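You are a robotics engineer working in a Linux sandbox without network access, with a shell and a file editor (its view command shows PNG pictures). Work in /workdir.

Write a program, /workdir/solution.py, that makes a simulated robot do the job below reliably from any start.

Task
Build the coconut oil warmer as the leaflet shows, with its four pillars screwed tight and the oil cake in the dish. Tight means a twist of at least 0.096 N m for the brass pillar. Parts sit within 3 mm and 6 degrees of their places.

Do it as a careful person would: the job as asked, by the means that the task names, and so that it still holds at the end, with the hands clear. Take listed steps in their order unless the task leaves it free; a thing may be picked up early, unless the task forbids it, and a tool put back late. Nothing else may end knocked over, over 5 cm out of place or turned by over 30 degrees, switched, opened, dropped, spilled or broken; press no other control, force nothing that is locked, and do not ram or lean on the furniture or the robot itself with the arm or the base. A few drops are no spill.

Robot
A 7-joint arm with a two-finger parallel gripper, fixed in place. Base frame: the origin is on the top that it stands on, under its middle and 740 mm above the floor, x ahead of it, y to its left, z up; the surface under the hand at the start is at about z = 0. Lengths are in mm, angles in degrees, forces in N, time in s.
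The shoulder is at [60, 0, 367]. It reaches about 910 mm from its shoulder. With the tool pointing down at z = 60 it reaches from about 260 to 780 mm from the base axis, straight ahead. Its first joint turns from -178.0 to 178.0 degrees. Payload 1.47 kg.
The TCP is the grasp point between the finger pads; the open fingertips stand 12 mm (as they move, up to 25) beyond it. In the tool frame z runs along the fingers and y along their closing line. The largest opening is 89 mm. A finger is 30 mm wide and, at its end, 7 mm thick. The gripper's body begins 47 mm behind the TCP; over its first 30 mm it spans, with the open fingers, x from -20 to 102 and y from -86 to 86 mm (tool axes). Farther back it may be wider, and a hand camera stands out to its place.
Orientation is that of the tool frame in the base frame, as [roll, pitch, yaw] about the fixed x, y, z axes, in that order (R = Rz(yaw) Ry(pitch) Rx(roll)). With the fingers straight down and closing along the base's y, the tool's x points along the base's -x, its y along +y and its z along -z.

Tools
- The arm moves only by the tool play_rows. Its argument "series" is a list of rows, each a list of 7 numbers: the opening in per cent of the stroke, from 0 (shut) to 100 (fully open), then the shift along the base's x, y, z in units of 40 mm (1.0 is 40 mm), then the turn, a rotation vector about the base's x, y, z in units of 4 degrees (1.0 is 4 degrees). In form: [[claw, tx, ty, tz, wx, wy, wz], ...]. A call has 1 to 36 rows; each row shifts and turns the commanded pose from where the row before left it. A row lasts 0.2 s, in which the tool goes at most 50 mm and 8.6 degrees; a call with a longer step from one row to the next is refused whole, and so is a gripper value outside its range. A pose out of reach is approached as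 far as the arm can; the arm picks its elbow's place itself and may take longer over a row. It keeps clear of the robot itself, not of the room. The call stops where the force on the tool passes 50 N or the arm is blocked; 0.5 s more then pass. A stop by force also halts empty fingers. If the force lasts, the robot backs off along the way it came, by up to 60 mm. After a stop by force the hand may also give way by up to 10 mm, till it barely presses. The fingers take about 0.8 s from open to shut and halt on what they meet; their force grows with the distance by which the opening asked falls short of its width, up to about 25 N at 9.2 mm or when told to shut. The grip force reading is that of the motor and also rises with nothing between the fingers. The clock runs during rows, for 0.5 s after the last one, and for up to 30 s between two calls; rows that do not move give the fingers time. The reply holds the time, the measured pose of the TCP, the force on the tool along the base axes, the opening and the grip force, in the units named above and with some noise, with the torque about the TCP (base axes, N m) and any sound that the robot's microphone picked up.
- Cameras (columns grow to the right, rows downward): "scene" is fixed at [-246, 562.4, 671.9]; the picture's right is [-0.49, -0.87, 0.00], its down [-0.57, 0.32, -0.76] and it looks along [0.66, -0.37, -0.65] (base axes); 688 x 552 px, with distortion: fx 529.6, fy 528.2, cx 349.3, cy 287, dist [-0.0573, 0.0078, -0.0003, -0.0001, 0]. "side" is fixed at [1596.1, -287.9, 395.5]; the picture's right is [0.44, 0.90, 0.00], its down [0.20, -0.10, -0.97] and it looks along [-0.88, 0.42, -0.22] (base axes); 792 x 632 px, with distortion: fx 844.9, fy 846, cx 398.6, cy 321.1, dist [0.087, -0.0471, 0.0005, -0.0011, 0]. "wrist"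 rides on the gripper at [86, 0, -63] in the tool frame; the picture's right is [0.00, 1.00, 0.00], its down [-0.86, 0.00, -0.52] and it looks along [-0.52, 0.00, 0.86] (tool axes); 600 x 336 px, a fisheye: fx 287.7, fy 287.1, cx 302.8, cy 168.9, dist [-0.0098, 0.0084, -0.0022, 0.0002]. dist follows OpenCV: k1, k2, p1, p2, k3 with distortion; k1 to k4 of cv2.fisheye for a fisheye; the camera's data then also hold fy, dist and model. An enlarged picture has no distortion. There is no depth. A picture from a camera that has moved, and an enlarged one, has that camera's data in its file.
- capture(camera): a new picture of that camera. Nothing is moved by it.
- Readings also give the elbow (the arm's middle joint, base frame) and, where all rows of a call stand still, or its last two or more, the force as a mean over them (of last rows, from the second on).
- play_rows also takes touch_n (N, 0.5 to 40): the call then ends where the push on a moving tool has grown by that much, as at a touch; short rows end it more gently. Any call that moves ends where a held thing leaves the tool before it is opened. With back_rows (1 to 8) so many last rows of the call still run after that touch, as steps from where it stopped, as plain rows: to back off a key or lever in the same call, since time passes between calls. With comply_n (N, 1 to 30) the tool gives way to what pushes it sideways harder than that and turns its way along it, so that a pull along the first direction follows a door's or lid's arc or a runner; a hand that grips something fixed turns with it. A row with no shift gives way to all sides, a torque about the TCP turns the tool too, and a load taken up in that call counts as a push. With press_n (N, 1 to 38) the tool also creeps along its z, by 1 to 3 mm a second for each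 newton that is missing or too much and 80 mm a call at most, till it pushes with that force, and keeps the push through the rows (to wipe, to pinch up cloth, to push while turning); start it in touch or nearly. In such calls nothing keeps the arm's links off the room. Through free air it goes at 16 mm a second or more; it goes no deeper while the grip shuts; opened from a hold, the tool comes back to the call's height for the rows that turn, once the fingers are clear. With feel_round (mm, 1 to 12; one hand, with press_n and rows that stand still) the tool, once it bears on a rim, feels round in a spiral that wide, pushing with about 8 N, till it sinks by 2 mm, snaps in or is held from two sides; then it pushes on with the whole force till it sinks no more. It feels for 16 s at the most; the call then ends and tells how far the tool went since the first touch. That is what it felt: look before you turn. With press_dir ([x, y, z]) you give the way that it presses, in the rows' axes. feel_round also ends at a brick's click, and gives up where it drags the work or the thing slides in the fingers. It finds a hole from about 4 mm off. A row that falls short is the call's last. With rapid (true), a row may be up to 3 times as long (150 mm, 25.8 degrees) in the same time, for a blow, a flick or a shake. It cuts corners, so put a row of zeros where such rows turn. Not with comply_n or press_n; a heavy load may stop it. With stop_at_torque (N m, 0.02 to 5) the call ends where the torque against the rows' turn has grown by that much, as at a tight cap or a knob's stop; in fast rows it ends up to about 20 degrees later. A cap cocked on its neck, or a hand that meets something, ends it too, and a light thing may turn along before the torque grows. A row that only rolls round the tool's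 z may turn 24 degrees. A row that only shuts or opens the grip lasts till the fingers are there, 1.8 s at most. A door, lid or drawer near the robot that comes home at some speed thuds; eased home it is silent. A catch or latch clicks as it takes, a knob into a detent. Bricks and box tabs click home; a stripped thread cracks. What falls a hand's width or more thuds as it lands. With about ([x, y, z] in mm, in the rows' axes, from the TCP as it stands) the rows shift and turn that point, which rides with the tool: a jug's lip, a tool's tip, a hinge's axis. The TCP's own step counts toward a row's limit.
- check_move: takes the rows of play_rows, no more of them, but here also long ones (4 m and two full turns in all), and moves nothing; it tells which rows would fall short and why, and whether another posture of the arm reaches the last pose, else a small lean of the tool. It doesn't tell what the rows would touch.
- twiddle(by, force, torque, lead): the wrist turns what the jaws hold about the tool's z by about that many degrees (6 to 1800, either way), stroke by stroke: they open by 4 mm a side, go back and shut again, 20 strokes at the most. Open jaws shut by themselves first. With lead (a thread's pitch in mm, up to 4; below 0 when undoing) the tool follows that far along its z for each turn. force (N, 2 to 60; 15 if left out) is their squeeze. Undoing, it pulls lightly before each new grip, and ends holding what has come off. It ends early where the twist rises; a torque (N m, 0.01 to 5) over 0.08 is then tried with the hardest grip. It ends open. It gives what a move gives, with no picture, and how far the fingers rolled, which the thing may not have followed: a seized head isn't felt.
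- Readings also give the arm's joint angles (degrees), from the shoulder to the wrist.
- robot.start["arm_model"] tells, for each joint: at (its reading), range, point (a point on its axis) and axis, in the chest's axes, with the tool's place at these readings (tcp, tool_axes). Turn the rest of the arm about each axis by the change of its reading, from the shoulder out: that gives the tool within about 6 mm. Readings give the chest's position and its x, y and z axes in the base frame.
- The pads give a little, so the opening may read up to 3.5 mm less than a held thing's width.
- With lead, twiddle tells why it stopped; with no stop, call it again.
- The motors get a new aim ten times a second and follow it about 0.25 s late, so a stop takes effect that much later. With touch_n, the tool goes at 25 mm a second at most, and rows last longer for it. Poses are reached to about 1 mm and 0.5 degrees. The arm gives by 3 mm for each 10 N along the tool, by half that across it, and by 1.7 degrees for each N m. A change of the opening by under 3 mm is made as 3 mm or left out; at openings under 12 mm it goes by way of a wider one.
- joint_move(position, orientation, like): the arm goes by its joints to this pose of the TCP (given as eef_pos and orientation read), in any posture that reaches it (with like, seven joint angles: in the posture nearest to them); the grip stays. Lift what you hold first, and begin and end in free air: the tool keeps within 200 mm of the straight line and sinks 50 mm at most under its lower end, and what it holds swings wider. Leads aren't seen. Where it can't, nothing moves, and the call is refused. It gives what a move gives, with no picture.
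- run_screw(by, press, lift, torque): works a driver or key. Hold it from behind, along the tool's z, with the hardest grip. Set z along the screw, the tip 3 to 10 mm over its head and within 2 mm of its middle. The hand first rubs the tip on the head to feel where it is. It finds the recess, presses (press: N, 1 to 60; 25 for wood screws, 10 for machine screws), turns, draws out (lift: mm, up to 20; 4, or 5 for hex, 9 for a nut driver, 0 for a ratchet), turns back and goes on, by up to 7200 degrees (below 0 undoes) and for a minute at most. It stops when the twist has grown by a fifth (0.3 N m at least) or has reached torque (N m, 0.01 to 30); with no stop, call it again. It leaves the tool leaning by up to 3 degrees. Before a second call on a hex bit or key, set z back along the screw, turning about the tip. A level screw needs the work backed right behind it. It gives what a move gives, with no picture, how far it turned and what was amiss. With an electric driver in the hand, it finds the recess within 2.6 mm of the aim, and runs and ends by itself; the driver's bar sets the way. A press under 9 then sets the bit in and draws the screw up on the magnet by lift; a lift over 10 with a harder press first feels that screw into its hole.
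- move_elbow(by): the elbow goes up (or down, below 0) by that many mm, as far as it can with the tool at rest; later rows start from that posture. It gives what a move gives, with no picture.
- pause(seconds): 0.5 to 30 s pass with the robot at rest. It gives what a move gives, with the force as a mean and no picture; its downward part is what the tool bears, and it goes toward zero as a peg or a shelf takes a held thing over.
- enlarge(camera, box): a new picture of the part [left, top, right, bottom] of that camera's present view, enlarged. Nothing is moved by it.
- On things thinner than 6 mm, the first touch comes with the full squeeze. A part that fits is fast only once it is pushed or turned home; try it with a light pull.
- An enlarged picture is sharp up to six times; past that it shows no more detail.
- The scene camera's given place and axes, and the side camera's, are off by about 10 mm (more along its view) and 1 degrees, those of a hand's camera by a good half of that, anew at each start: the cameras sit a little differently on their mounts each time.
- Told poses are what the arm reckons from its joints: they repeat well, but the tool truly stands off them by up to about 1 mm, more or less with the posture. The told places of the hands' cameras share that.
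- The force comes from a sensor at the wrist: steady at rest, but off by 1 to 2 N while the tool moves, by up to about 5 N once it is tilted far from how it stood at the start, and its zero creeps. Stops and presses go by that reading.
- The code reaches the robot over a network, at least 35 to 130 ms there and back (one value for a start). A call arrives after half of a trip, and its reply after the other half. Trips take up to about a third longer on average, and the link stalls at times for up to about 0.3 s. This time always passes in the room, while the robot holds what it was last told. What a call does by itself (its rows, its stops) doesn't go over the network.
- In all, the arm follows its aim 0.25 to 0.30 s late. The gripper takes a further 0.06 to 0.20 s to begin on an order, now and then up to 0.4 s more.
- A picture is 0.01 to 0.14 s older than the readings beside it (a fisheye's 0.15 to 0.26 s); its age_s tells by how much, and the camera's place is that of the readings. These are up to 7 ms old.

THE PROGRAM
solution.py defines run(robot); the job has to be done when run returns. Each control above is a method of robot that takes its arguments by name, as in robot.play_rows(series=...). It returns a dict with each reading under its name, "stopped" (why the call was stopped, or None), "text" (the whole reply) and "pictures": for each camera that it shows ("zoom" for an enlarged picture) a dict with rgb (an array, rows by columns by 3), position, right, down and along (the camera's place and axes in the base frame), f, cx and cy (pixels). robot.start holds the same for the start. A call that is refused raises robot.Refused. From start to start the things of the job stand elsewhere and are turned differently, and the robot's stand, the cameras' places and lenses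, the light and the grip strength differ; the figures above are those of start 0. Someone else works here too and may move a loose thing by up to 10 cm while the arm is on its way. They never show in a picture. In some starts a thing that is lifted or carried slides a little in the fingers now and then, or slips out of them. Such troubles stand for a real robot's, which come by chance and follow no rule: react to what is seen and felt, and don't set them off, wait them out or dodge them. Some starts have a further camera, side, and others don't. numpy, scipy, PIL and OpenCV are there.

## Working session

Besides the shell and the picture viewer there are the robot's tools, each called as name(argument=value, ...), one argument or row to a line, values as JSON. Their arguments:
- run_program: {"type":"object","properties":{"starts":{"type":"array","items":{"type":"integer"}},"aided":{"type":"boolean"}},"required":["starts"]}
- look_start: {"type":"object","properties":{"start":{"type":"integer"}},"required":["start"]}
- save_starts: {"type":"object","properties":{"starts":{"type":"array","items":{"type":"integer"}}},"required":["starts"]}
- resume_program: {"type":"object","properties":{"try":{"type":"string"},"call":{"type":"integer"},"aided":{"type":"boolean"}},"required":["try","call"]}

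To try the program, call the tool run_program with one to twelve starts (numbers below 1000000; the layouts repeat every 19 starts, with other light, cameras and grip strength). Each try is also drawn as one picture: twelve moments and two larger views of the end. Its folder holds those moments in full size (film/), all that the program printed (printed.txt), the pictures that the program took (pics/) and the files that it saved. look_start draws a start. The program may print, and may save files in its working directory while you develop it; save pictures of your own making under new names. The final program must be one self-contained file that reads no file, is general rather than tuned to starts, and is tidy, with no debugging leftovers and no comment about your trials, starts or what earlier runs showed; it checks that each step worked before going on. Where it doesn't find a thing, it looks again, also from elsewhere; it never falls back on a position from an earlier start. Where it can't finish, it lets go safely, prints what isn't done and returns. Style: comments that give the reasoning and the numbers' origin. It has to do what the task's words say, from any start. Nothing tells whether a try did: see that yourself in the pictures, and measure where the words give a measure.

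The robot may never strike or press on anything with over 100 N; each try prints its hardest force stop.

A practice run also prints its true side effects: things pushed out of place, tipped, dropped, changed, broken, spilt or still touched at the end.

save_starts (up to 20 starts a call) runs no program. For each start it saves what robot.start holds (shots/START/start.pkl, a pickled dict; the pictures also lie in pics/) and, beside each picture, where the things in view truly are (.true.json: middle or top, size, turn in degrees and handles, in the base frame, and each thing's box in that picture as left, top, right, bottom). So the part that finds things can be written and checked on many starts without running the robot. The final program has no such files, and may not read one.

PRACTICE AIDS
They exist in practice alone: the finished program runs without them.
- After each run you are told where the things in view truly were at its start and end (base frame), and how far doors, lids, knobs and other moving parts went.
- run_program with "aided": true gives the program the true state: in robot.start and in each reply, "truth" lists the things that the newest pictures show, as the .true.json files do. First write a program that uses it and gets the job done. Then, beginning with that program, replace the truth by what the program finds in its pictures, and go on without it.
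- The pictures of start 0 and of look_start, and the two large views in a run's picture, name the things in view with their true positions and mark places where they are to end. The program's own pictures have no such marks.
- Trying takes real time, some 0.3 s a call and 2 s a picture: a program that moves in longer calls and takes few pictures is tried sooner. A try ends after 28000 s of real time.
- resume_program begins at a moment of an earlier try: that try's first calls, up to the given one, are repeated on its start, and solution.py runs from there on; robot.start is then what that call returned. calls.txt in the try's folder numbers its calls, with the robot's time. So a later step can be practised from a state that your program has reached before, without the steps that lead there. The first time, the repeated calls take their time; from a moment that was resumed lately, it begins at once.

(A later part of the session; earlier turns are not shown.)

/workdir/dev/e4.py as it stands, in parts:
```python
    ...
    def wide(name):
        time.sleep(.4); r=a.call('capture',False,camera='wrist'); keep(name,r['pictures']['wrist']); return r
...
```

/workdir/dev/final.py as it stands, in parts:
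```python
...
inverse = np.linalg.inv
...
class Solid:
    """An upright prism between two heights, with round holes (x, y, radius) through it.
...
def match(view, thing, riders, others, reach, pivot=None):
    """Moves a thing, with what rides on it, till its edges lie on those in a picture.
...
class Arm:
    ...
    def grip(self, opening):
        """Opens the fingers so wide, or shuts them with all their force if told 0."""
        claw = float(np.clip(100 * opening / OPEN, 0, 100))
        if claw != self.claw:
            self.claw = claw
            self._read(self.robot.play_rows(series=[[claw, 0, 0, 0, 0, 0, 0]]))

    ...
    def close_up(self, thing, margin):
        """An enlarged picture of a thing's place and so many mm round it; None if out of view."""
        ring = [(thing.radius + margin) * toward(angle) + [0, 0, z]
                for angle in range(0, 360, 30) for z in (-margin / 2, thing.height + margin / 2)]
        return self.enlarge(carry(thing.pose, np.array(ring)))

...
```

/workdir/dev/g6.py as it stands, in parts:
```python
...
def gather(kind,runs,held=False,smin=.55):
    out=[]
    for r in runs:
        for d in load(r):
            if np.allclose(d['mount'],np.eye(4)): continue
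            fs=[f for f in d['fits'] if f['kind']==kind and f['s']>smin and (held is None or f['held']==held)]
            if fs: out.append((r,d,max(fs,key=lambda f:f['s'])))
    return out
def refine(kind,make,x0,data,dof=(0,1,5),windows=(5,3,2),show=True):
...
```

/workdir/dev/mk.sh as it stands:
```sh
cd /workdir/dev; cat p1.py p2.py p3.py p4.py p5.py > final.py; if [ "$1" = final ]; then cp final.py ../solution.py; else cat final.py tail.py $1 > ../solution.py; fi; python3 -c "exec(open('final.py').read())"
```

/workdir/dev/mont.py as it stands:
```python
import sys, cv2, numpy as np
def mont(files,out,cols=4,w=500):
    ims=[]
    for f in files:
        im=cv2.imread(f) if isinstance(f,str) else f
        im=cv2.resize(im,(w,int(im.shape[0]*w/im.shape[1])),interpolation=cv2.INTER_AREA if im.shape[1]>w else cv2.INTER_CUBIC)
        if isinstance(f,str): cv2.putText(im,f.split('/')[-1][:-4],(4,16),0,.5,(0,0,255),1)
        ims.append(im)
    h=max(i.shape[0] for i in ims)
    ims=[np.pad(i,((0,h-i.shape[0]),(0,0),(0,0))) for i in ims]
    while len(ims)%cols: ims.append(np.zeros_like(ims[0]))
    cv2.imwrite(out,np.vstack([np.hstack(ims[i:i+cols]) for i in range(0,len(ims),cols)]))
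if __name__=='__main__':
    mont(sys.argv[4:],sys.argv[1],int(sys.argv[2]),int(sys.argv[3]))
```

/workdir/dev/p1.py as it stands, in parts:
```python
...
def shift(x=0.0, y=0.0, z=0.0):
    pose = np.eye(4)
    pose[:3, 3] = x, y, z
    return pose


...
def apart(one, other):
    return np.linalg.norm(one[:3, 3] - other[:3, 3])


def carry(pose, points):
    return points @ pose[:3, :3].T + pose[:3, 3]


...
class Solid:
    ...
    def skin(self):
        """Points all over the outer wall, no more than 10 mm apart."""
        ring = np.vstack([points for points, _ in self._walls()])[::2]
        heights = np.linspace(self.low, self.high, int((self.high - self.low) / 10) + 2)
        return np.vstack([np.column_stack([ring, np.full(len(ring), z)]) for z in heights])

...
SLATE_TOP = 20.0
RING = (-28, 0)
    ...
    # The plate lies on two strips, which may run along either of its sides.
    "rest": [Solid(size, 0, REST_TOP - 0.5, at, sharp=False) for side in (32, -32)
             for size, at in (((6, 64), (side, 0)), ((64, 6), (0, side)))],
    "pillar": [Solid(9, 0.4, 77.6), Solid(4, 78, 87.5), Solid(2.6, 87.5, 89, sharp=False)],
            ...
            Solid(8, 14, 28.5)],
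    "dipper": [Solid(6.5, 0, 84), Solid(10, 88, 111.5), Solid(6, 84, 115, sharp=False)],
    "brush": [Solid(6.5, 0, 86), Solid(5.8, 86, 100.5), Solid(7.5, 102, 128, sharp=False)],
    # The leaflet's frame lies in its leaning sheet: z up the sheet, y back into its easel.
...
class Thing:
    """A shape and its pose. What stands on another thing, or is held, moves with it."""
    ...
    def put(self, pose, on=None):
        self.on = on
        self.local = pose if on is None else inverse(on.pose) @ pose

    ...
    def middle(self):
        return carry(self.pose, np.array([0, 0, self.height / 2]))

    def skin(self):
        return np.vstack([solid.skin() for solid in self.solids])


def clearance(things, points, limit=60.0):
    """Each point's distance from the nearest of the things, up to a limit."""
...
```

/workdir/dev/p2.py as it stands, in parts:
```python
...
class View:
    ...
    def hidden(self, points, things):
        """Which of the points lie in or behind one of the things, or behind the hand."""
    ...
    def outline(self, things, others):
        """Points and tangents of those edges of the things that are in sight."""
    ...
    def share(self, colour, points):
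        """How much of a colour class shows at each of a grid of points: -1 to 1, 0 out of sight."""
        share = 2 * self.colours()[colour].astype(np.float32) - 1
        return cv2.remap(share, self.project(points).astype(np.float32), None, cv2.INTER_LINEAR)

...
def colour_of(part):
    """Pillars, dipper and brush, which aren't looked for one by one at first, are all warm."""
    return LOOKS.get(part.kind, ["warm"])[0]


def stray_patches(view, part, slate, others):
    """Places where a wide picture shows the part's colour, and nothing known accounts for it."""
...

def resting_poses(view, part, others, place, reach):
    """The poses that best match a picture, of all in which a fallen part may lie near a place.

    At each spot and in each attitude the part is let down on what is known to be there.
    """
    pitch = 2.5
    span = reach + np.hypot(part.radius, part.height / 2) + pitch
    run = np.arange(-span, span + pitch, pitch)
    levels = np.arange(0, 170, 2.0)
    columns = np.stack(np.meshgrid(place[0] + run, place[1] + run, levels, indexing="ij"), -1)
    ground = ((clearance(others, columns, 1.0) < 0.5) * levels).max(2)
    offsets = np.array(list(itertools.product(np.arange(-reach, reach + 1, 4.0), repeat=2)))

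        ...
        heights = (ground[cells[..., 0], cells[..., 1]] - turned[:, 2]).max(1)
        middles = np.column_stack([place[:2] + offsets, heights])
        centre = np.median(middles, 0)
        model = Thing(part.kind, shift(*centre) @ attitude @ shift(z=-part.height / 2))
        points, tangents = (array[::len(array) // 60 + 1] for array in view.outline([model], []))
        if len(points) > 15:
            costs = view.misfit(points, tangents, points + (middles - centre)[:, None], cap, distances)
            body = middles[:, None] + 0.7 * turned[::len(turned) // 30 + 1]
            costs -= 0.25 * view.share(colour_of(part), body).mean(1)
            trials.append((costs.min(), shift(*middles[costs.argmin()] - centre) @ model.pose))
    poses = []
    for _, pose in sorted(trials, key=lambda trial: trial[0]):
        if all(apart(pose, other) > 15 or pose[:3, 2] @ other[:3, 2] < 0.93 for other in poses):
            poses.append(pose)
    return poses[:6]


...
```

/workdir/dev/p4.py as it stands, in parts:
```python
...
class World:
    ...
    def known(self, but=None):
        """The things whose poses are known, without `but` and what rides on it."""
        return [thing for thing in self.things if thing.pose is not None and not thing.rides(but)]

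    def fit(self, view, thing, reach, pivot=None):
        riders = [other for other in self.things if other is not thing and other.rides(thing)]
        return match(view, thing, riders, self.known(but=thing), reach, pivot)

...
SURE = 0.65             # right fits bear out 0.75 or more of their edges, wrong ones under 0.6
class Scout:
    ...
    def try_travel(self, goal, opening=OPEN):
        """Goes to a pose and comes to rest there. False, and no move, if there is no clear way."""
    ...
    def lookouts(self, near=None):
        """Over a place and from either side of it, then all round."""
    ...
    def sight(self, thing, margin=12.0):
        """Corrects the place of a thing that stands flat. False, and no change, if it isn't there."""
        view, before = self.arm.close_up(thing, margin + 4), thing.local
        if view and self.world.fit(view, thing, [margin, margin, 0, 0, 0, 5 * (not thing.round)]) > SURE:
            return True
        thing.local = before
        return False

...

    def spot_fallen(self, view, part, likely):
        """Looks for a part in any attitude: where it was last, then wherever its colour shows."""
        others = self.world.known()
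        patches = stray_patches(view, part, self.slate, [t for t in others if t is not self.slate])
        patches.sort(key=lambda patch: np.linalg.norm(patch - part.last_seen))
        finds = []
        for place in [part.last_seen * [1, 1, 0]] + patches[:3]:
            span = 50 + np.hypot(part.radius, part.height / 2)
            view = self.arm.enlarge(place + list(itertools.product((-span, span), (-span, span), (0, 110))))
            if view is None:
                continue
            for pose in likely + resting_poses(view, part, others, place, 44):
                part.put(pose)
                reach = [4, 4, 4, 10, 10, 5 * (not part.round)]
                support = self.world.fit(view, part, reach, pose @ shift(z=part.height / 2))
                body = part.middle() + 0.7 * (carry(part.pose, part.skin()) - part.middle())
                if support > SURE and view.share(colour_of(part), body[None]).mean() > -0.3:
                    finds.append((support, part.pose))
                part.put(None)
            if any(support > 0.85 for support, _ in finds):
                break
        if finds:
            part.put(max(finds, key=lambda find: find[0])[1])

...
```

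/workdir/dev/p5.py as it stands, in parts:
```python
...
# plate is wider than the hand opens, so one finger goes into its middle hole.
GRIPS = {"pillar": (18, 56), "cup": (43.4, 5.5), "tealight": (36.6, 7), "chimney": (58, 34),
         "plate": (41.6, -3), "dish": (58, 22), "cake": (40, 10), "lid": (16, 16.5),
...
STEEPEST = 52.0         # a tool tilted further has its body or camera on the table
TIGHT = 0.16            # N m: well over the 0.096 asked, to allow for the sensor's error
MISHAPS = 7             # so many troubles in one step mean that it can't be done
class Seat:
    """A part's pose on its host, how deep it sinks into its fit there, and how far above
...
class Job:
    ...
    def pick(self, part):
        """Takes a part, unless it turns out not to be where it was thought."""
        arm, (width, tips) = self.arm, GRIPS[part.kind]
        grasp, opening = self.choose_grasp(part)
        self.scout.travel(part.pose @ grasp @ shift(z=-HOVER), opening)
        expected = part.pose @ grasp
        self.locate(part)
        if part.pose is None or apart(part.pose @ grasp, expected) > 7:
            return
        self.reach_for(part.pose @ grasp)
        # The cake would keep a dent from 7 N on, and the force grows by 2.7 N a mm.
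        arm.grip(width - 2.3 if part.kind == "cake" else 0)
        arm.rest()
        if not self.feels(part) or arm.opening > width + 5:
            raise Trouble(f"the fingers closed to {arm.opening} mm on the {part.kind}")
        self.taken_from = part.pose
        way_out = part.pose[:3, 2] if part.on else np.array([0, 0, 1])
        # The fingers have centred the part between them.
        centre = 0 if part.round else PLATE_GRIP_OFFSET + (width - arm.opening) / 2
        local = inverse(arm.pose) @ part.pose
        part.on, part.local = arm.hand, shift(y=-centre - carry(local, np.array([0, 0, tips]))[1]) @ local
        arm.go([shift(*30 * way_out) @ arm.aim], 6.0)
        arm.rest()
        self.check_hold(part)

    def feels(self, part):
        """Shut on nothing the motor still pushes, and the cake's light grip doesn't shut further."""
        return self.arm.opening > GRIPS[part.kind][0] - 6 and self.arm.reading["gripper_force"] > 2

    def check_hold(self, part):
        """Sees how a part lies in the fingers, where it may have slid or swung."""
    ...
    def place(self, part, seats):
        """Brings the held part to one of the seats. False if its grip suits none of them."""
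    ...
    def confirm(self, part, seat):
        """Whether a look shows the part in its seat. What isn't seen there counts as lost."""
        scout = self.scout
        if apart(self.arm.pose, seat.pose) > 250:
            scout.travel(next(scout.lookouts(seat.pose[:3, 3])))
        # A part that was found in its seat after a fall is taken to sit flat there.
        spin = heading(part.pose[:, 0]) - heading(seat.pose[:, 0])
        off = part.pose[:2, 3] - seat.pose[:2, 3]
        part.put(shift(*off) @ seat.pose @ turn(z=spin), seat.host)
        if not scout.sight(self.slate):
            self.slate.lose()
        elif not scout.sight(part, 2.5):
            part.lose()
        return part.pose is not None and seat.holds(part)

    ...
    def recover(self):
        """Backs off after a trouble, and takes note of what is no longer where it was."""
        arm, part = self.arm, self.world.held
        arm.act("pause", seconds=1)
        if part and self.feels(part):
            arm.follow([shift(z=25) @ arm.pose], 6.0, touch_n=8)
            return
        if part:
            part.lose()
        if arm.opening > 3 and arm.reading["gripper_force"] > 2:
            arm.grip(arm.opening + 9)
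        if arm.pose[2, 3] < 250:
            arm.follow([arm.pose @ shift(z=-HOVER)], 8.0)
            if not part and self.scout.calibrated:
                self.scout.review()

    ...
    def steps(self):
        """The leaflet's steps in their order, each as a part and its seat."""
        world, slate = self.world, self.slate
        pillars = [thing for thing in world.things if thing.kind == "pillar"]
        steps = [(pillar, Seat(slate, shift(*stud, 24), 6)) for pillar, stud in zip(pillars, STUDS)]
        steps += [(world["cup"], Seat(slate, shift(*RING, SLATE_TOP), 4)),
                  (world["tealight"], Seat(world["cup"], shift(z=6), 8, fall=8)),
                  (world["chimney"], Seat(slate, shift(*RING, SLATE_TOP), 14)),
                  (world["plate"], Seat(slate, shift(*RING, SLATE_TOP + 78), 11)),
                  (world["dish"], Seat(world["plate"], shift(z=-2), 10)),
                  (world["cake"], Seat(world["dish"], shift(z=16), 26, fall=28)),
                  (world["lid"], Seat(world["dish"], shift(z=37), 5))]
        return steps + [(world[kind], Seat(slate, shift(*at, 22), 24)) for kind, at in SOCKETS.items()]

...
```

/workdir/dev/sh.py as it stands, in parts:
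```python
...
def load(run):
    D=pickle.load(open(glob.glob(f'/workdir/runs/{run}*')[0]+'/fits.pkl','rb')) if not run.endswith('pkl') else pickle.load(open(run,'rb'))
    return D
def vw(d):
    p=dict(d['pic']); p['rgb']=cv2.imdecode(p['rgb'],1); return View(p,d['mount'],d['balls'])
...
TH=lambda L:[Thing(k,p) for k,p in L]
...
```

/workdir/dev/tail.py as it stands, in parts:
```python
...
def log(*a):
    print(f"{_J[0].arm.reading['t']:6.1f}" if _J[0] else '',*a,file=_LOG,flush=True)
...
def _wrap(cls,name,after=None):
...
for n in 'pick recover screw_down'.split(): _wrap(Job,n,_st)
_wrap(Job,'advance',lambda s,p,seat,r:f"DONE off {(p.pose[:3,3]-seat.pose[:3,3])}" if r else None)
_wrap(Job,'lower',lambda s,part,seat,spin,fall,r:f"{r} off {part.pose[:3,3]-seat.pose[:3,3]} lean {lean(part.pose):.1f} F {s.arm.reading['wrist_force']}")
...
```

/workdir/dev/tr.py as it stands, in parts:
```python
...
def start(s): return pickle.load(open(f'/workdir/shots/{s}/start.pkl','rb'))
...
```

View /workdir/v/a.png

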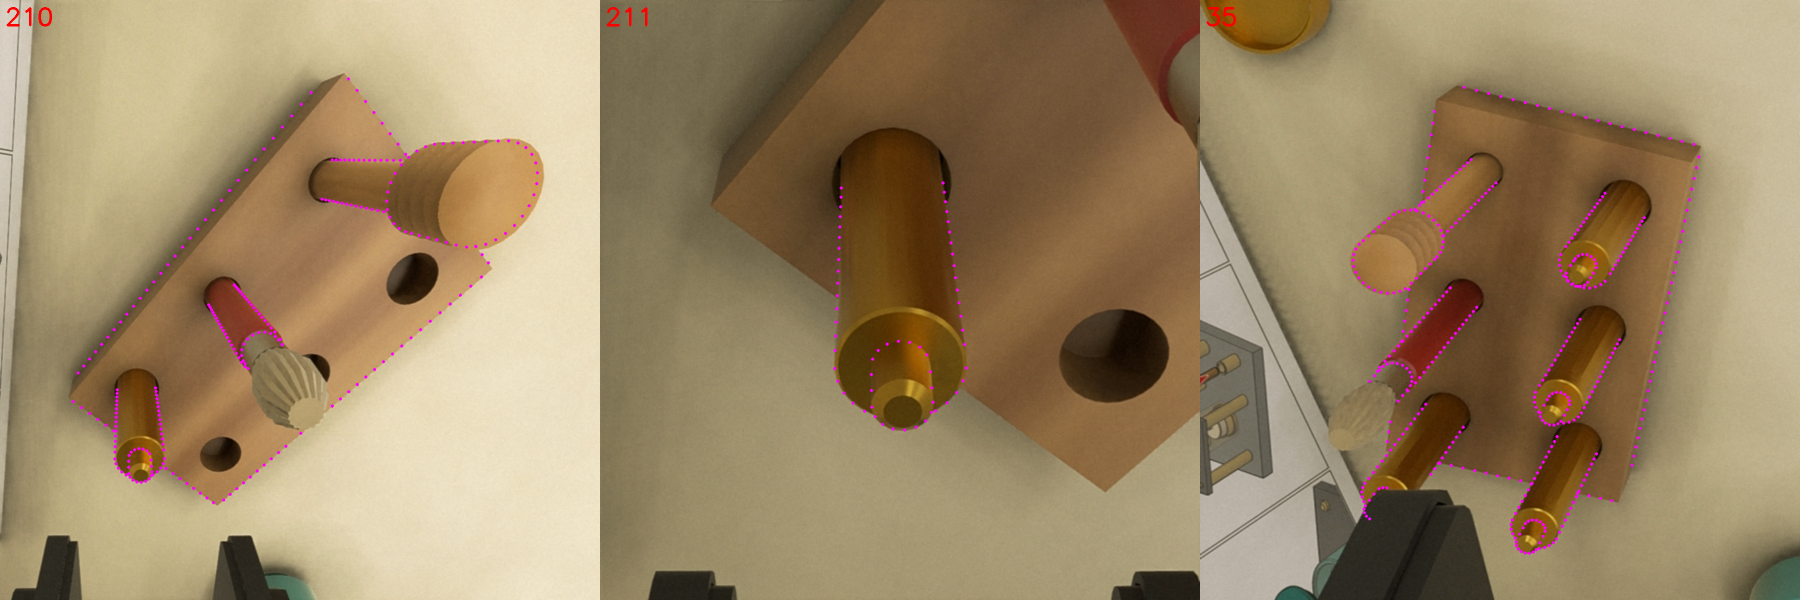

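```bash
cd /workdir/dev; cat > g8.py <<'EOF'
from g6 import *
R=['016_start%d'%i for i in (3,5,6,18)]
data=gather('rack',R)
rk=[(r,d,{**f,'others':f['others']+f['riders']}) for r,d,f in data]
x,P=refine('rack',lambda a,b,lo,hi:[Solid((a,b),lo,hi)],[80,50,1.5,22],rk,windows=(6,4,3,2))
def sub(kind):
    out=[]
    for (r,d,f),p in zip(data,P):
        q=[p@inverse(f['p1'])@q for k,q in f['riders'] if k==kind]
        out.append((r,d,{**f,'p1':q[0],'others':f['others']+[('rack',p)]+[o for o in f['riders'] if o[0]!=kind]}))
    return out
refine('dipper',lambda r,R_,lo,hi:[Solid(r,0,lo),Solid(R_,lo,hi)],[6.5,10,88,114],sub('dipper'),dof=(0,1),windows=(6,4,3,2))
refine('brush',lambda r,h,r2,h2,r3,r4:[Solid(r,0,h),Solid(r2,h,h2),Solid(r3,108,112),Solid(r4,127,128),Solid(5,100,122,sharp=False)],[6.5,86,5.8,100.5,7.8,3],sub('brush'),dof=(0,1),windows=(6,4,3,2))
EOF
python3 g8.py | cut -c1-200 | awk 'NR%4==0'
```

```text
[80.05 50.01  0.26 22.14] sd [0.05 0.03 0.19 0.13] sup [0.88 0.98 1.   0.99 1.   0.97 0.98 0.96 1.   0.99 0.84 0.95 0.99 0.99 0.83 0.91 0.98 1.   0.99 0.98]
[  6.43  10.46  87.83 112.11] sd [0.02 0.02 0.22 0.2 ] sup [0.73 0.92 0.69 0.82 0.9  0.94 0.96 0.9  0.88 0.94 0.89 0.91 0.81 0.85 0.83 0.94 0.92 0.88 0.87 0.92]
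[  6.9   84.09   6.13 100.68   8.16   3.81] sd [0.01 0.1  0.02 0.92 0.02 0.02] sup [0.76 1.   0.96 0.77 0.72 0.78 0.69 0.81 0.76 0.84 0.67 0.78 0.73 0.7  0.82 0.84 1.   0.93 0.78 0.81]
```

```bash
cd /workdir/dev; python3 - <<'EOF'
s=open('p1.py').read()
s=s.replace('''[Solid(6.5, 0, 84), Solid(10, 88, 111.5), Solid(6, 84, 115, sharp=False)]''','''[Solid(6.5, 0, 87), Solid(10.4, 87.8, 112.2), Solid(6, 84, 115, sharp=False)]''')
s=s.replace('''[Solid(6.5, 0, 86), Solid(5.8, 86, 100.5), Solid(7.5, 102, 128, sharp=False)]''','''[Solid(6.9, 0, 84), Solid(6.1, 84, 100.5), Solid(7.8, 102, 128, sharp=False)]''')
open('p1.py','w').write(s)
EOF
sh mk.sh; cat > g9.py <<'EOF'
from sh import *
for r in ['016_start%d'%i for i in (3,5,6,18)]:
    o=[];E=[]
    for d in load(r):
        for f in d['fits']:
            if f['kind'] in('slate','rack') and f['reach'][0]==12:
                v=vw(d); res=[]
                for own in (0,1):
                    T=Thing(f['kind'],f['p0']); Rd=[Thing(k,inverse(f['p1'])@p,T) for k,p in f['riders']]; O=TH(f['others'])
                    s=match(v,T,[] if own else Rd,O+(Rd if own else []),f['reach']); res.append((s,T.pose))
                if f['kind']=='slate': E.append([carry(p,np.array([*RING,0]))[:2] for s,p in res])
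                if min(res[0][0],res[1][0])<.83: o.append(f"{f['kind'][0]}{d['id']}:{res[0][0]:.2f}/{res[1][0]:.2f}/{apart(res[0][1],res[1][1]):.1f}")
    print(r,' '.join(o)); print('  sd',np.array(E).std(0).ravel())
EOF
python3 g9.py
```

```text
016_start3 s357:0.82/0.95/0.0 s389:0.77/0.73/1.7 s402:0.76/0.81/0.3 s428:0.79/0.83/0.3 s442:0.82/0.88/0.3 s491:0.70/0.79/0.1 s512:0.69/0.80/0.1 s535:0.72/0.80/0.1 s554:0.71/0.79/0.1
  sd [0.19 0.29 0.36 0.27]
016_start5 s227:0.80/0.79/0.4 s243:0.82/0.85/0.4 s307:0.80/0.85/0.9 s341:0.82/0.93/0.6 s394:0.79/0.87/0.4 s419:0.84/0.81/0.3 s430:0.75/0.95/0.4
  sd [0.22 0.23 0.19 0.2 ]
016_start6 r210:0.82/0.83/0.1 s354:0.82/0.94/0.1 s389:0.80/0.89/0.1 s421:0.77/0.85/0.2 s434:0.82/0.92/0.3 s466:0.75/0.93/3.4 s528:0.82/0.95/0.1
  sd [0.23 0.19 0.44 0.57]
016_start18 s390:0.82/0.83/0.7 s403:0.85/0.75/1.6 s428:0.74/0.79/0.2 s441:0.75/0.83/1.1
  sd [0.23 0.27 0.39 0.23]
```

```bash
cd /workdir/dev; python3 - <<'EOF'
def sub(f,*pairs):
    s=open(f).read()
    for a,b in zip(pairs[::2],pairs[1::2]):
        assert s.count(a)==1,(f,a,s.count(a))
        s=s.replace(a,b)
    open(f,'w').write(s)
open('ed.py','w').write('''def sub(f,*pairs):
    s=open(f).read()
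    for a,b in zip(pairs[::2],pairs[1::2]):
        assert s.count(a)==1,(f,a,s.count(a))
        s=s.replace(a,b)
    open(f,'w').write(s)
''')
sub('p1.py','''for side in (32, -32)
             for size, at in (((6, 64), (side, 0)), ((64, 6), (0, side)))]''','''for side in (33, -33)
             for size, at in (((5, 64), (side, 0)), ((64, 5), (0, side)))]''')
sub('p2.py','''def resting_poses(view, part, others, place, reach):
    """The poses that best match a picture, of all in which a fallen part may lie near a place.

    At each spot and in each attitude the part is let down on what is known to be there.
''','''def resting_poses(view, wide, part, others, place, reach):
    """The poses that best match a close-up, of all in which a fallen part may lie near a place.

    At each spot and in each attitude the part is let down on what is known to be there.
    Colours are read in the wide picture, which shows enough table to judge them by.
''','costs -= 0.25 * view.share(','costs -= 0.25 * wide.share(')
sub('p4.py','''        view, before = self.arm.close_up(thing, margin + 4), thing.local
        if view and self.world.fit(view, thing, [margin, margin, 0, 0, 0, 5 * (not thing.round)]) > SURE:
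''','''        view, before = self.arm.close_up(thing, margin + 4), thing.local
        # Grey on grey and in its own shade, the built-up slate shows fewer of its edges.
        needed = SURE - 0.1 * (thing is self.slate)
        if view and self.world.fit(view, thing, [margin, margin, 0, 0, 0, 5 * (not thing.round)]) > needed:
''','''    def spot_fallen(self, view, part, likely):
        """Looks for a part in any attitude: where it was last, then wherever its colour shows."""
        others = self.world.known()
        patches = stray_patches(view, part, self.slate, [t for t in others if t is not self.slate])
''','''    def spot_fallen(self, wide, part, likely):
        """Looks for a part in its likely poses, then in any: where it was last, or its colour shows."""
        others = self.world.known()

        def coloured():
            body = part.middle() + 0.7 * (carry(part.pose, part.skin()) - part.middle())
            body = body[~wide.hidden(body, others)]
            return len(body) > 0 and wide.share(colour_of(part), body[None]).mean() > -0.3

        def in_the_open(view):
            """A scrap of an outline fits anywhere, above all in the leaflet's print."""
            return (2 * len(view.outline([part], others)[0]) > len(view.outline([part], [])[0])
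                    and clearance([self.world["leaflet"]], part.middle()[None])[0] > 25)

        for pose in likely:
            part.put(pose)
            if self.sight(part, 6) and coloured():
                return
        part.put(None)
        patches = stray_patches(wide, part, self.slate, [t for t in others if t is not self.slate])
''','''            for pose in likely + resting_poses(view, part, others, place, 44):
''','''            for pose in resting_poses(view, wide, part, others, place, 44):
''','''                body = part.middle() + 0.7 * (carry(part.pose, part.skin()) - part.middle())
                if support > SURE and view.share(colour_of(part), body[None]).mean() > -0.3:
''','''                if support > SURE and coloured() and in_the_open(view):
''')
sub('p5.py','"cup": (43.4, 5.5)','"cup": (43.4, 6.5)',
'''        # The cake would keep a dent from 7 N on, and the force grows by 2.7 N a mm.
        arm.grip(width - 2.3 if part.kind == "cake" else 0)
''','''        arm.grip(CAKE_GRIP if part.kind == "cake" else 0)
''','''TIGHT = 0.16 ''','''CAKE_GRIP = 36.8        # squeezes the cake with about 4 N; it would keep a dent from 7 N on
TIGHT = 0.16 ''',
'''self.arm.reading["gripper_force"] > 2

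''','''self.arm.reading["gripper_force"] > 1

''','''arm.reading["gripper_force"] > 2:''','''arm.reading["gripper_force"] > 1:''',
'shift(*RING, SLATE_TOP), 4)','shift(*RING, SLATE_TOP), 4, fall=1)','shift(z=16), 26, fall=28)','shift(z=14), 28, fall=30)',
'''        elif not scout.sight(part, 2.5):
''','''        elif not scout.sight(part, 6 if part.kind == "cake" else 2.5):
''')
sub('tail.py','''_wrap(Job,'advance',lambda s,p,seat,r:f"DONE off {(p.pose[:3,3]-seat.pose[:3,3])}" if r else None)''',
'''_S={}
def _done(s,p,seat,r):
    if not r: return None
    W=s.world; ix=lambda t:None if t is None else W.things.index(t)
    st={k:v for k,v in s.robot.start.items() if k!='pictures'}; st['pictures']={k:{a:b for a,b in v.items() if a!='rgb'} for k,v in s.robot.start['pictures'].items()}
    _S[len(_S)]=dict(call=_N[0],kind=p.kind,things=[(ix(t.on),t.local) for t in W.things],table=W.table,mount=s.arm.mount,start=st); pickle.dump(_S,open('states.pkl','wb'))
    return f"DONE off {(p.pose[:3,3]-seat.pose[:3,3])}"
_wrap(Job,'advance',_done)''')
EOF
cat > x2.py <<'EOF'
_h=Seat.holds
Seat.holds=lambda s,p:_h(s,p) or (p.kind=='cake' and apart(p.pose,s.pose)<7)
_b=Job.build
def _bb(s):
    _b(s); r=s.world['rest']
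    if s.world.held is None and s.scout.try_travel(next(s.scout.lookouts(r.pose[:3,3]))): s.arm.close_up(r,10); log('rest',_N[0],r.pose[:3].tolist())
Job.build=_bb
EOF
sh mk.sh x2.py
```

```text
(no output)
```

run_program(
  starts=[3,6,2,9,13,7],
)

```text
start 3: the program ran to its end; ended at 1101 s after 580 calls; force stops 0; side effects: none; picture: runs/017_start3/film.png
truly, at the start (base frame, mm): slate base middle [422.0, 105.0, 23.0], turned -173.0 degrees; candle cup middle [443.0, 367.0, 7.0], turned 109.0 degrees; tealight middle [221.0, 248.0, 9.0], turned -178.0 degrees; glass chimney middle [296.0, 322.0, 28.0], turned 160.0 degrees; top plate middle [210.0, 136.0, 16.0], turned -172.0 degrees; teal dish middle [688.0, 119.0, 21.0], turned 81.0 degrees; coconut oil cake middle [831.0, 177.0, 9.0], turned -130.0 degrees; teal lid middle [192.0, -4.0, 15.0], turned -151.0 degrees; round brush middle [595.0, 265.0, 69.0], turned -161.0 degrees; oil dipper middle [542.0, 247.0, 63.0], turned -161.0 degrees; brass pillar middle [630.0, 337.0, 50.0], turned -161.0 degrees; brass pillar middle [577.0, 318.0, 50.0], turned -161.0 degrees; brass pillar middle [524.0, 300.0, 50.0], turned -161.0 degrees; brass pillar middle [648.0, 284.0, 50.0], turned -161.0 degrees; plate rest middle [210.0, 136.0, 6.0], turned -172.0 degrees; leaflet middle [492.0, -167.0, 133.0], turned 168.0 degrees
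truly, at the end (base frame, mm): slate base middle [422.0, 104.0, 23.0], turned -174.0 degrees; candle cup middle [450.0, 106.0, 27.0], turned 86.0 degrees; tealight middle [449.0, 106.0, 35.0], turned 140.0 degrees; glass chimney middle [450.0, 107.0, 48.0], turned 126.0 degrees; top plate middle [449.0, 106.0, 102.0], turned 96.0 degrees; teal dish middle [450.0, 105.0, 117.0], turned 87.0 degrees; coconut oil cake middle [450.0, 105.0, 119.0], turned -122.0 degrees; teal lid middle [450.0, 104.0, 147.0], turned -135.0 degrees; round brush middle [346.0, 61.0, 84.0], turned -174.0 degrees; oil dipper middle [339.0, 129.0, 78.0], turned -167.0 degrees; brass pillar middle [409.0, 57.0, 65.0], turned -178.0 degrees; brass pillar middle [399.0, 148.0, 65.0], turned 159.0 degrees; brass pillar middle [490.0, 158.0, 65.0], turned 129.0 degrees; brass pillar middle [500.0, 66.0, 65.0], turned -177.0 degrees; plate rest middle [209.0, 136.0, 6.0], turned -172.0 degrees
sim 1101.1 real 1467

start 6: the program ran to its end; ended at 1129 s after 600 calls; force stops 0; side effects: none; picture: runs/017_start6/film.png
truly, at the start (base frame, mm): slate base middle [517.0, -164.0, 23.0], turned 128.0 degrees; candle cup middle [503.0, 162.0, 7.0], turned 117.0 degrees; tealight middle [798.0, -178.0, 9.0], turned -150.0 degrees; glass chimney middle [883.0, -72.0, 28.0], turned -165.0 degrees; top plate middle [678.0, 59.0, 16.0], turned -18.0 degrees; teal dish middle [183.0, 29.0, 21.0], turned -9.0 degrees; coconut oil cake middle [45.0, -176.0, 9.0], turned -145.0 degrees; teal lid middle [828.0, 94.0, 15.0], turned 15.0 degrees; round brush middle [371.0, 125.0, 69.0], turned -28.0 degrees; oil dipper middle [420.0, 98.0, 63.0], turned -28.0 degrees;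 brass pillar middle [295.0, 102.0, 50.0], turned -28.0 degrees; brass pillar middle [344.0, 75.0, 50.0], turned -28.0 degrees; brass pillar middle [394.0, 49.0, 50.0], turned -28.0 degrees; brass pillar middle [321.0, 151.0, 50.0], turned -28.0 degrees; leaflet middle [401.0, 311.0, 133.0], turned 2.0 degrees; parts block middle [358.0, 100.0, 11.0], turned -28.0 degrees
truly, at the end (base frame, mm): slate base middle [517.0, -164.0, 23.0], turned 128.0 degrees; candle cup middle [534.0, -186.0, 27.0], turned 55.0 degrees; tealight middle [533.0, -186.0, 35.0], turned 179.0 degrees; glass chimney middle [535.0, -186.0, 48.0], turned -176.0 degrees; top plate middle [534.0, -187.0, 102.0], turned -52.0 degrees; teal dish middle [534.0, -187.0, 117.0], turned -41.0 degrees; coconut oil cake middle [536.0, -184.0, 119.0], turned -76.0 degrees; teal lid middle [533.0, -187.0, 147.0], turned -17.0 degrees; round brush middle [440.0, -123.0, 84.0], turned -71.0 degrees; oil dipper middle [493.0, -80.0, 78.0], turned -55.0 degrees; brass pillar middle [470.0, -179.0, 65.0], turned -89.0 degrees; brass pillar middle [542.0, -121.0, 65.0], turned -69.0 degrees; brass pillar middle [599.0, -193.0, 65.0], turned -88.0 degrees; brass pillar middle [527.0, -251.0, 65.0], turned -70.0 degrees; plate rest middle [678.0, 60.0, 6.0], turned -18.0 degrees
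sim 1128.8 real 1516

start 2: the program ran to its end; ended at 1081 s after 568 calls; force stops 0; side effects: none; picture: runs/017_start2/film.png
truly, at the start (base frame, mm): slate base middle [433.0, 284.0, 23.0], turned 73.0 degrees; candle cup middle [283.0, 296.0, 7.0], turned 178.0 degrees; tealight middle [437.0, 77.0, 9.0], turned -176.0 degrees; glass chimney middle [47.0, 314.0, 28.0], turned -177.0 degrees; top plate middle [220.0, 59.0, 16.0], turned -179.0 degrees; teal dish middle [845.0, 174.0, 21.0], turned -46.0 degrees; coconut oil cake middle [690.0, 6.0, 9.0], turned 54.0 degrees; teal lid middle [178.0, 281.0, 15.0], turned -149.0 degrees; round brush middle [666.0, 211.0, 69.0], turned 159.0 degrees; oil dipper middle [613.0, 231.0, 63.0], turned 159.0 degrees; brass pillar middle [738.0, 244.0, 50.0], turned 159.0 degrees; brass pillar middle [686.0, 264.0, 50.0], turned 159.0 degrees; brass pillar middle [633.0, 284.0, 50.0], turned 159.0 degrees; brass pillar middle [718.0, 191.0, 50.0], turned 159.0 degrees; leaflet middle [463.0, -145.0, 133.0], turned 177.0 degrees; plate rest middle [220.0, 59.0, 6.0], turned -179.0 degrees
truly, at the end (base frame, mm): slate base middle [434.0, 284.0, 23.0], turned 73.0 degrees; candle cup middle [426.0, 257.0, 27.0], turned -169.0 degrees; tealight middle [426.0, 257.0, 35.0], turned -131.0 degrees; glass chimney middle [426.0, 257.0, 48.0], turned 156.0 degrees; top plate middle [426.0, 258.0, 102.0], turned -107.0 degrees; teal dish middle [427.0, 258.0, 117.0], turned -19.0 degrees; coconut oil cake middle [426.0, 262.0, 119.0], turned 88.0 degrees; teal lid middle [427.0, 258.0, 147.0], turned 174.0 degrees; round brush middle [424.0, 370.0, 84.0], turned -177.0 degrees; oil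 dipper middle [490.0, 352.0, 78.0], turned -178.0 degrees; brass pillar middle [395.0, 315.0, 65.0], turned -177.0 degrees; brass pillar middle [483.0, 288.0, 65.0], turned 164.0 degrees; brass pillar middle [457.0, 200.0, 65.0], turned 135.0 degrees; brass pillar middle [368.0, 227.0, 65.0], turned 178.0 degrees; leaflet middle [463.0, -145.0, 133.0], turned 177.0 degrees; plate rest middle [220.0, 59.0, 6.0], turned -179.0 degrees
sim 1080.7 real 1380

start 9: the program ran to its end; ended at 289 s after 133 calls; force stops 0; side effects: none; picture: runs/017_start9/film.png
truly, at the start (base frame, mm): slate base middle [426.0, 304.0, 23.0], turned 84.0 degrees; candle cup middle [339.0, 134.0, 7.0], turned -50.0 degrees; tealight middle [28.0, 331.0, 9.0], turned 3.0 degrees; glass chimney middle [262.0, 330.0, 28.0], turned 94.0 degrees; top plate middle [211.0, 149.0, 16.0], turned 147.0 degrees; teal dish middle [752.0, 170.0, 21.0], turned -152.0 degrees; coconut oil cake middle [616.0, 338.0, 9.0], turned -24.0 degrees; teal lid middle [342.0, 29.0, 15.0], turned 83.0 degrees; round brush middle [486.0, 44.0, 69.0], turned -180.0 degrees; oil dipper middle [430.0, 43.0, 63.0], turned -180.0 degrees; brass pillar middle [542.0, 100.0, 50.0], turned -180.0 degrees; brass pillar middle [486.0, 100.0, 50.0], turned -180.0 degrees; brass pillar middle [430.0, 99.0, 50.0], turned -180.0 degrees; brass pillar middle [542.0, 44.0, 50.0], turned -180.0 degrees; leaflet middle [365.0, -124.0, 133.0], turned -180.0 degrees; parts block middle [486.0, 72.0, 11.0], turned -180.0 degrees
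truly, at the end (base frame, mm): slate base middle [425.0, 303.0, 23.0], turned 85.0 degrees; candle cup middle [339.0, 134.0, 7.0], turned -50.0 degrees; tealight middle [28.0, 331.0, 9.0], turned 3.0 degrees; glass chimney middle [262.0, 330.0, 28.0], turned 94.0 degrees; top plate middle [211.0, 149.0, 16.0], turned 147.0 degrees; teal dish middle [752.0, 170.0, 21.0], turned -152.0 degrees; coconut oil cake middle [616.0, 338.0, 9.0], turned -24.0 degrees; teal lid middle [342.0, 29.0, 15.0], turned 83.0 degrees; round brush middle [486.0, 44.0, 69.0], turned -180.0 degrees; oil dipper middle [430.0, 43.0, 63.0], turned -180.0 degrees; brass pillar middle [381.0, 326.0, 65.0], turned -147.0 degrees; brass pillar middle [486.0, 100.0, 50.0], turned -180.0 degrees; brass pillar middle [430.0, 99.0, 50.0], turned -180.0 degrees; brass pillar middle [542.0, 44.0, 50.0], turned -180.0 degrees; plate rest middle [211.0, 149.0, 6.0], turned 147.0 degrees
216 choose_grasp pillar the hand has no way to the pillar
245 choose_grasp pillar the hand has no way to the pillar
254 choose_grasp pillar the hand has no way to the pillar
260 choose_grasp pillar the hand has no way to the pillar
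266 choose_grasp pillar the hand has no way to the pillar
272 choose_grasp pillar the hand has no way to the pillar
278 choose_grasp pillar the hand has no way to the pillar
Stopped, because the hand has no way to the pillar. Not in place: pillar, pillar, pillar, cup, tealight, chimney, plate, dish, cake, lid, dipper, brush
sim 288.9 real 421

start 13: the program ran to its end; ended at 1080 s after 567 calls; force stops 0; side effects: none; picture: runs/017_start13/film.png
truly, at the start (base frame, mm): slate base middle [376.0, 354.0, 23.0], turned 96.0 degrees; candle cup middle [157.0, 316.0, 7.0], turned -70.0 degrees; tealight middle [175.0, 392.0, 9.0], turned 58.0 degrees; glass chimney middle [276.0, 543.0, 28.0], turned 1.0 degrees; top plate middle [189.0, 196.0, 16.0], turned 170.0 degrees; teal dish middle [573.0, 199.0, 21.0], turned -127.0 degrees; coconut oil cake middle [784.0, 235.0, 9.0], turned -111.0 degrees; teal lid middle [-4.0, 330.0, 15.0], turned -153.0 degrees; round brush middle [652.0, 291.0, 69.0], turned 176.0 degrees; oil dipper middle [596.0, 294.0, 63.0], turned 176.0 degrees; brass pillar middle [712.0, 343.0, 50.0], turned 176.0 degrees; brass pillar middle [656.0, 347.0, 50.0], turned 176.0 degrees; brass pillar middle [600.0, 350.0, 50.0], turned 176.0 degrees; brass pillar middle [708.0, 287.0, 50.0], turned 176.0 degrees; parts block middle [654.0, 319.0, 11.0], turned 176.0 degrees; leaflet middle [383.0, -42.0, 133.0], turned 174.0 degrees
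truly, at the end (base frame, mm): slate base middle [377.0, 354.0, 23.0], turned 96.0 degrees; candle cup middle [380.0, 326.0, 27.0], turned -123.0 degrees; tealight middle [380.0, 327.0, 35.0], turned 15.0 degrees; glass chimney middle [380.0, 325.0, 48.0], turned -53.0 degrees; top plate middle [381.0, 326.0, 102.0], turned 96.0 degrees; teal dish middle [381.0, 327.0, 117.0], turned -100.0 degrees; coconut oil cake middle [386.0, 325.0, 119.0], turned -86.0 degrees; teal lid middle [382.0, 328.0, 147.0], turned 153.0 degrees; round brush middle [334.0, 429.0, 84.0], turned -154.0 degrees; oil dipper middle [402.0, 437.0, 78.0], turned -152.0 degrees; brass pillar middle [329.0, 367.0, 65.0], turned -147.0 degrees; brass pillar middle [421.0, 377.0, 65.0], turned -177.0 degrees; brass pillar middle [431.0, 286.0, 65.0], turned 151.0 degrees; brass pillar middle [339.0, 276.0, 65.0], turned -157.0 degrees; plate rest middle [189.0, 195.0, 6.0], turned 171.0 degrees
sim 1079.4 real 1487

start 7: the program ran to its end; ended at 1088 s after 571 calls; force stops 0; side effects: none; picture: runs/017_start7/film.png
truly, at the start (base frame, mm): slate base middle [404.0, 337.0, 23.0], turned 148.0 degrees; candle cup middle [567.0, 124.0, 7.0], turned 42.0 degrees; tealight middle [448.0, 122.0, 9.0], turned -118.0 degrees; glass chimney middle [723.0, 358.0, 28.0], turned 7.0 degrees; top plate middle [519.0, 496.0, 16.0], turned 20.0 degrees; teal dish middle [178.0, 56.0, 21.0], turned 179.0 degrees; coconut oil cake middle [291.0, -71.0, 9.0], turned 157.0 degrees; teal lid middle [646.0, 212.0, 15.0], turned 84.0 degrees; round brush middle [232.0, 207.0, 69.0], turned 40.0 degrees; oil dipper middle [275.0, 242.0, 63.0], turned 40.0 degrees; brass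 pillar middle [225.0, 128.0, 50.0], turned 40.0 degrees; brass pillar middle [268.0, 164.0, 50.0], turned 40.0 degrees; brass pillar middle [311.0, 199.0, 50.0], turned 40.0 degrees; brass pillar middle [189.0, 171.0, 50.0], turned 40.0 degrees; parts block middle [250.0, 185.0, 11.0], turned 40.0 degrees; leaflet middle [265.0, 610.0, 133.0], turned 46.0 degrees
truly, at the end (base frame, mm): slate base middle [403.0, 336.0, 23.0], turned 148.0 degrees; candle cup middle [427.0, 321.0, 27.0], turned 80.0 degrees; tealight middle [427.0, 321.0, 35.0], turned -90.0 degrees; glass chimney middle [426.0, 322.0, 48.0], turned 24.0 degrees; top plate middle [427.0, 321.0, 102.0], turned 58.0 degrees; teal dish middle [427.0, 321.0, 117.0], turned -153.0 degrees; coconut oil cake middle [427.0, 318.0, 119.0], turned -146.0 degrees; teal lid middle [428.0, 322.0, 147.0], turned 101.0 degrees; round brush middle [317.0, 350.0, 84.0], turned 48.0 degrees; oil dipper middle [355.0, 408.0, 78.0], turned 47.0 degrees; brass pillar middle [364.0, 307.0, 65.0], turned 48.0 degrees; brass pillar middle [413.0, 384.0, 65.0], turned 108.0 degrees; brass pillar middle [491.0, 335.0, 65.0], turned 81.0 degrees; brass pillar middle [441.0, 257.0, 65.0], turned 18.0 degrees; plate rest middle [519.0, 496.0, 6.0], turned 20.0 degrees; leaflet middle [265.0, 610.0, 133.0], turned 46.0 degrees
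sim 1087.4 real 1412
```

```bash
cd /workdir/runs; sed -n '/advance pillar DONE/,$p' 017_start9/log.txt | cut -c1-330 | head -14; grep prepare 017_start9/log.txt | cut -c1-330; for s in 3 6 2 13 7; do echo == $s; sed -n '/advance dish DONE/,$p' 017_start$s/log.txt | grep -E "pick cake|lower|DONE|feel_r|fit cake H" | tail -n +2| cut -c8-130; done
```

```text
 215.8 #97 advance pillar DONE off [-0.2   0.59  0.  ] (4s)
 215.8 #97 choose_grasp TROUBLE the hand has no way to the pillar
 232.8    #104 fit slate 0.86 d [ 0.35 -0.39  0.  ] rot [0.   0.   0.02] at [425.1 302.4   0. ]
 232.8    #105 fit cup 0.00 d [0. 0. 0.] rot [0. 0. 0.] at [338.8 132.2   0. ]
 232.8    #106 fit chimney 0.99 d [0.16 0.07 0.  ] rot [0. 0. 0.] at [261.3 328.9   0. ]
 232.8 #106 recover [495.  45. 401.  -0.  25.  -0.] w88.7 g0.1 e-36 (27s)
 237.7    #112 fit cup 0.00 d [0. 0. 0.] rot [0. 0. 0.] at [537.2  98.7   5. ]
 237.7    #113 fit cup 0.06 d [ 6.73 -5.92  0.  ] rot [ 0.  0. -0.] at [479.3 310.2  24. ]
 237.7 #114 spot_fallen cup not found (6s)
 244.7    #119 fit cup 0.16 d [16.05 17.22  0.  ] rot [0. 0. 0.] at [256.1 332.2   0. ]
 244.7    #119 fit chimney 0.40 d [17.41 14.55  0.  ] rot [0. 0. 0.] at [257.4 329.6   0. ]
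 244.7    #120 fit cup 0.00 d [0. 0. 0.] rot [0. 0. 0.] at [537.2  98.7   5. ]
 244.7    #121 fit cup 0.09 d [ 2.57 -1.53  0.  ] rot [ 0.  0. -0.] at [475.1 314.6  24. ]
 244.7    #123 fit cup 0.97 d [-20.37 -26.71   4.63] rot [-2.42  5.96  0.  ] at [708.  565.8  42.9]
  54.7 #45 prepare {'slate': (425, 303, 84), 'plate': (211, 148, 57), 'rack': (486, 71, -180), 'cup': (339, 132, 0), 'chimney': (261, 329, 0), 'dish': (752, 170, 0), 'lid': (342, 28, 0), 'tealight': (27, 329, 0), 'cake': (615, 337, 0), 'leaflet': (575, 10, 96)} (80s)
== 3
   #445 fit cake HELD 0.96 d [-0.45 -0.1   0.52] rot [-0.05 -0.58  0.  ] at [830.4 176.5  29.5]
#445 pick cake [790.  13.  65.  -3.  25.   0.] w38.8 g16.8 e24 (21s)
   #450 fit cake HELD 0.96 d [ 0.41  0.09 -0.71] rot [-1.01 -2.38 -0.  ] at [449.3 104.1 210.1]
#460 lower cake True off [-0.27  0.86 21.05] lean 0.2 F [0.0, 1.9, 1.8] (15s)
#466 advance cake DONE off [-0.02 -0.24  0.  ] (4s)
#494 lower lid True off [ 0.57 -0.07 -0.32] lean 0.2 F [0.3, 0.0, 0.1] (15s)
#500 advance lid DONE off [ 0.73 -0.86  0.  ] (4s)
#531 lower dipper True off [ 0.72 -0.4  -1.05] lean 0.4 F [0.3, -0.1, -0.5] (17s)
#537 advance dipper DONE off [ 0.86 -0.23  0.  ] (4s)
#570 lower brush True off [ 0.25 -0.16 -1.07] lean 0.2 F [0.2, -0.2, 0.3] (19s)
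#576 advance brush DONE off [ 0.24 -0.35  0.  ] (4s)
== 6
   #461 fit cake HELD 0.96 d [-1.64  0.   -0.12] rot [-0.43  0.2  -0.  ] at [  45.3 -172.8   29.6]
#461 pick cake [174. -95.  64.   5. -15.   0.] w38.9 g2.8 e16 (27s)
   #467 fit cake HELD 0.96 d [-0.13  0.01  0.17] rot [-0.09 -0.32 -0.  ] at [ 531.8 -185.5  210.8]
#474 lower cake True off [ 0.5  -0.1  20.92] lean 0.2 F [-0.8, -1.2, -0.3] (10s)
#480 advance cake DONE off [2.91 2.53 0.  ] (4s)
#507 lower lid True off [-0.06 -0.16 -0.87] lean 0.0 F [-1.0, -0.7, 1.1] (13s)
#513 advance lid DONE off [ 0.04 -0.34  0.  ] (4s)
   #545 play_rows {'press_n': 8, 'feel_round': 3, 'press_dir': [0, 0, -1]} eef_pos: [497.9, -79.7, 130.4] | wrist_force: [-
#545 lower dipper True off [ 3.25  0.54 -3.76] lean 0.2 F [-2.9, -1.1, 8.1] (60s)
#552 advance dipper DONE off [0.07 0.27 0.  ] (4s)
#590 lower brush True off [ 0.71 -0.09 -0.57] lean 0.1 F [-0.3, -1.1, -0.2] (17s)
#596 advance brush DONE off [ 0.05 -0.17  0.  ] (4s)
== 2
   #442 fit cake HELD 0.98 d [-0.59 -0.08  0.36] rot [-0.51  1.36 -0.  ] at [688.9   6.9  29.7]
#442 pick cake [629.   1.  64.  -0.  -0.   0.] w38.9 g18.1 e-44 (19s)
   #447 fit cake HELD 0.90 d [-0.51 -0.04  0.28] rot [ 0.68 -1.51 -0.  ] at [425.5 257.7 208.6]
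#454 lower cake True off [ 0.18 -0.14 18.87] lean 0.1 F [-0.3, 0.2, -0.3] (10s)
#460 advance cake DONE off [-0.55  4.69  0.  ] (4s)
#488 lower lid True off [ 0.84  0.12 -0.05] lean 0.3 F [0.6, 0.3, 2.4] (12s)
#494 advance lid DONE off [ 0.89 -0.03  0.  ] (4s)
#524 lower dipper True off [ 0.35  0.58 -1.45] lean 0.2 F [-0.4, 0.2, -0.4] (18s)
#530 advance dipper DONE off [0.88 1.15 0.  ] (4s)
#558 lower brush True off [-0.1  -0.03 -0.66] lean 0.3 F [-0.9, -0.6, 3.8] (15s)
#564 advance brush DONE off [0.25 0.13 0.  ] (4s)
== 13
   #439 fit cake HELD 1.00 d [-1.16  0.57  0.19] rot [-2.67  0.16  0.  ] at [783.3 234.7  29. ]
#439 pick cake [763.  18.  65.   2.  16.   0.] w38.8 g18.0 e19 (21s)
   #446 fit cake HELD 1.00 d [ 0.01 -0.11  0.09] rot [0.8 0.5 0. ] at [380.7 327.3 209.5]
#455 lower cake True off [ 0.01  0.22 19.84] lean 0.3 F [-0.1, -0.1, 0.6] (12s)
#461 advance cake DONE off [ 5.1  -1.85  0.  ] (4s)
#486 lower lid True off [ 0.6   0.38 -0.26] lean 0.0 F [-0.6, -0.3, 1.7] (11s)
#492 advance lid DONE off [0.66 0.74 0.  ] (4s)
   #523 play_rows {'press_n': 8, 'feel_round': 3, 'press_dir': [0, 0, -1]} eef_pos: [401.6, 437.7, 131.7] | wrist_force: [0
#523 lower dipper True off [-0.03 -0.34 -3.23] lean 0.5 F [0.2, -0.2, 8.2] (52s)
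#530 advance dipper DONE off [ 0.25 -0.19  0.  ] (4s)
#557 lower brush True off [-0.19  1.18 -0.44] lean 0.2 F [-0.1, 0.4, 0.2] (17s)
#563 advance brush DONE off [0.57 0.89 0.  ] (4s)
== 7
   #439 fit cake HELD 1.00 d [-1.17  0.27  0.37] rot [ 0.15  0.46 -0.  ] at [289.  -71.9  29.7]
#439 pick cake [241. -17.  64.  -3.   0.   0.] w38.7 g17.5 e14 (22s)
   #444 fit cake HELD 1.00 d [ 0.26  0.04 -0.27] rot [-0.24  0.17  0.  ] at [426.  319.4 209.1]
#453 lower cake True off [ 0.2   0.15 18.9 ] lean 0.1 F [-0.4, -0.1, -0.3] (11s)
#459 advance cake DONE off [-0.42 -2.81  0.  ] (4s)
#487 lower lid True off [ 0.87  0.37 -0.37] lean 0.1 F [-0.6, -0.1, 0.2] (16s)
#493 advance lid DONE off [1.1  0.49 0.  ] (4s)
#524 lower dipper True off [ 0.11  0.37 -1.68] lean 0.2 F [-0.6, -0.2, 0.3] (16s)
#530 advance dipper DONE off [0.76 1.09 0.  ] (4s)
#561 lower brush True off [-0.73  0.15 -0.85] lean 0.2 F [-0.4, 0.0, 0.0] (17s)
#567 advance brush DONE off [0.19 1.02 0.  ] (4s)
```

```bash
cd /workdir/runs; ls 017_start9/pics/*wrist.png | head -5; python3 ../dev/mont.py ../v/a.png 3 600 ../shots/9/pics/*scene.png $(ls 017_start9/pics/*wrist.png | sed -n 2,3p)
```

```text
017_start9/pics/000_wrist.png
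017_start9/pics/009_wrist.png
017_start9/pics/040_wrist.png
017_start9/pics/052_wrist.png
017_start9/pics/133_wrist.png
```

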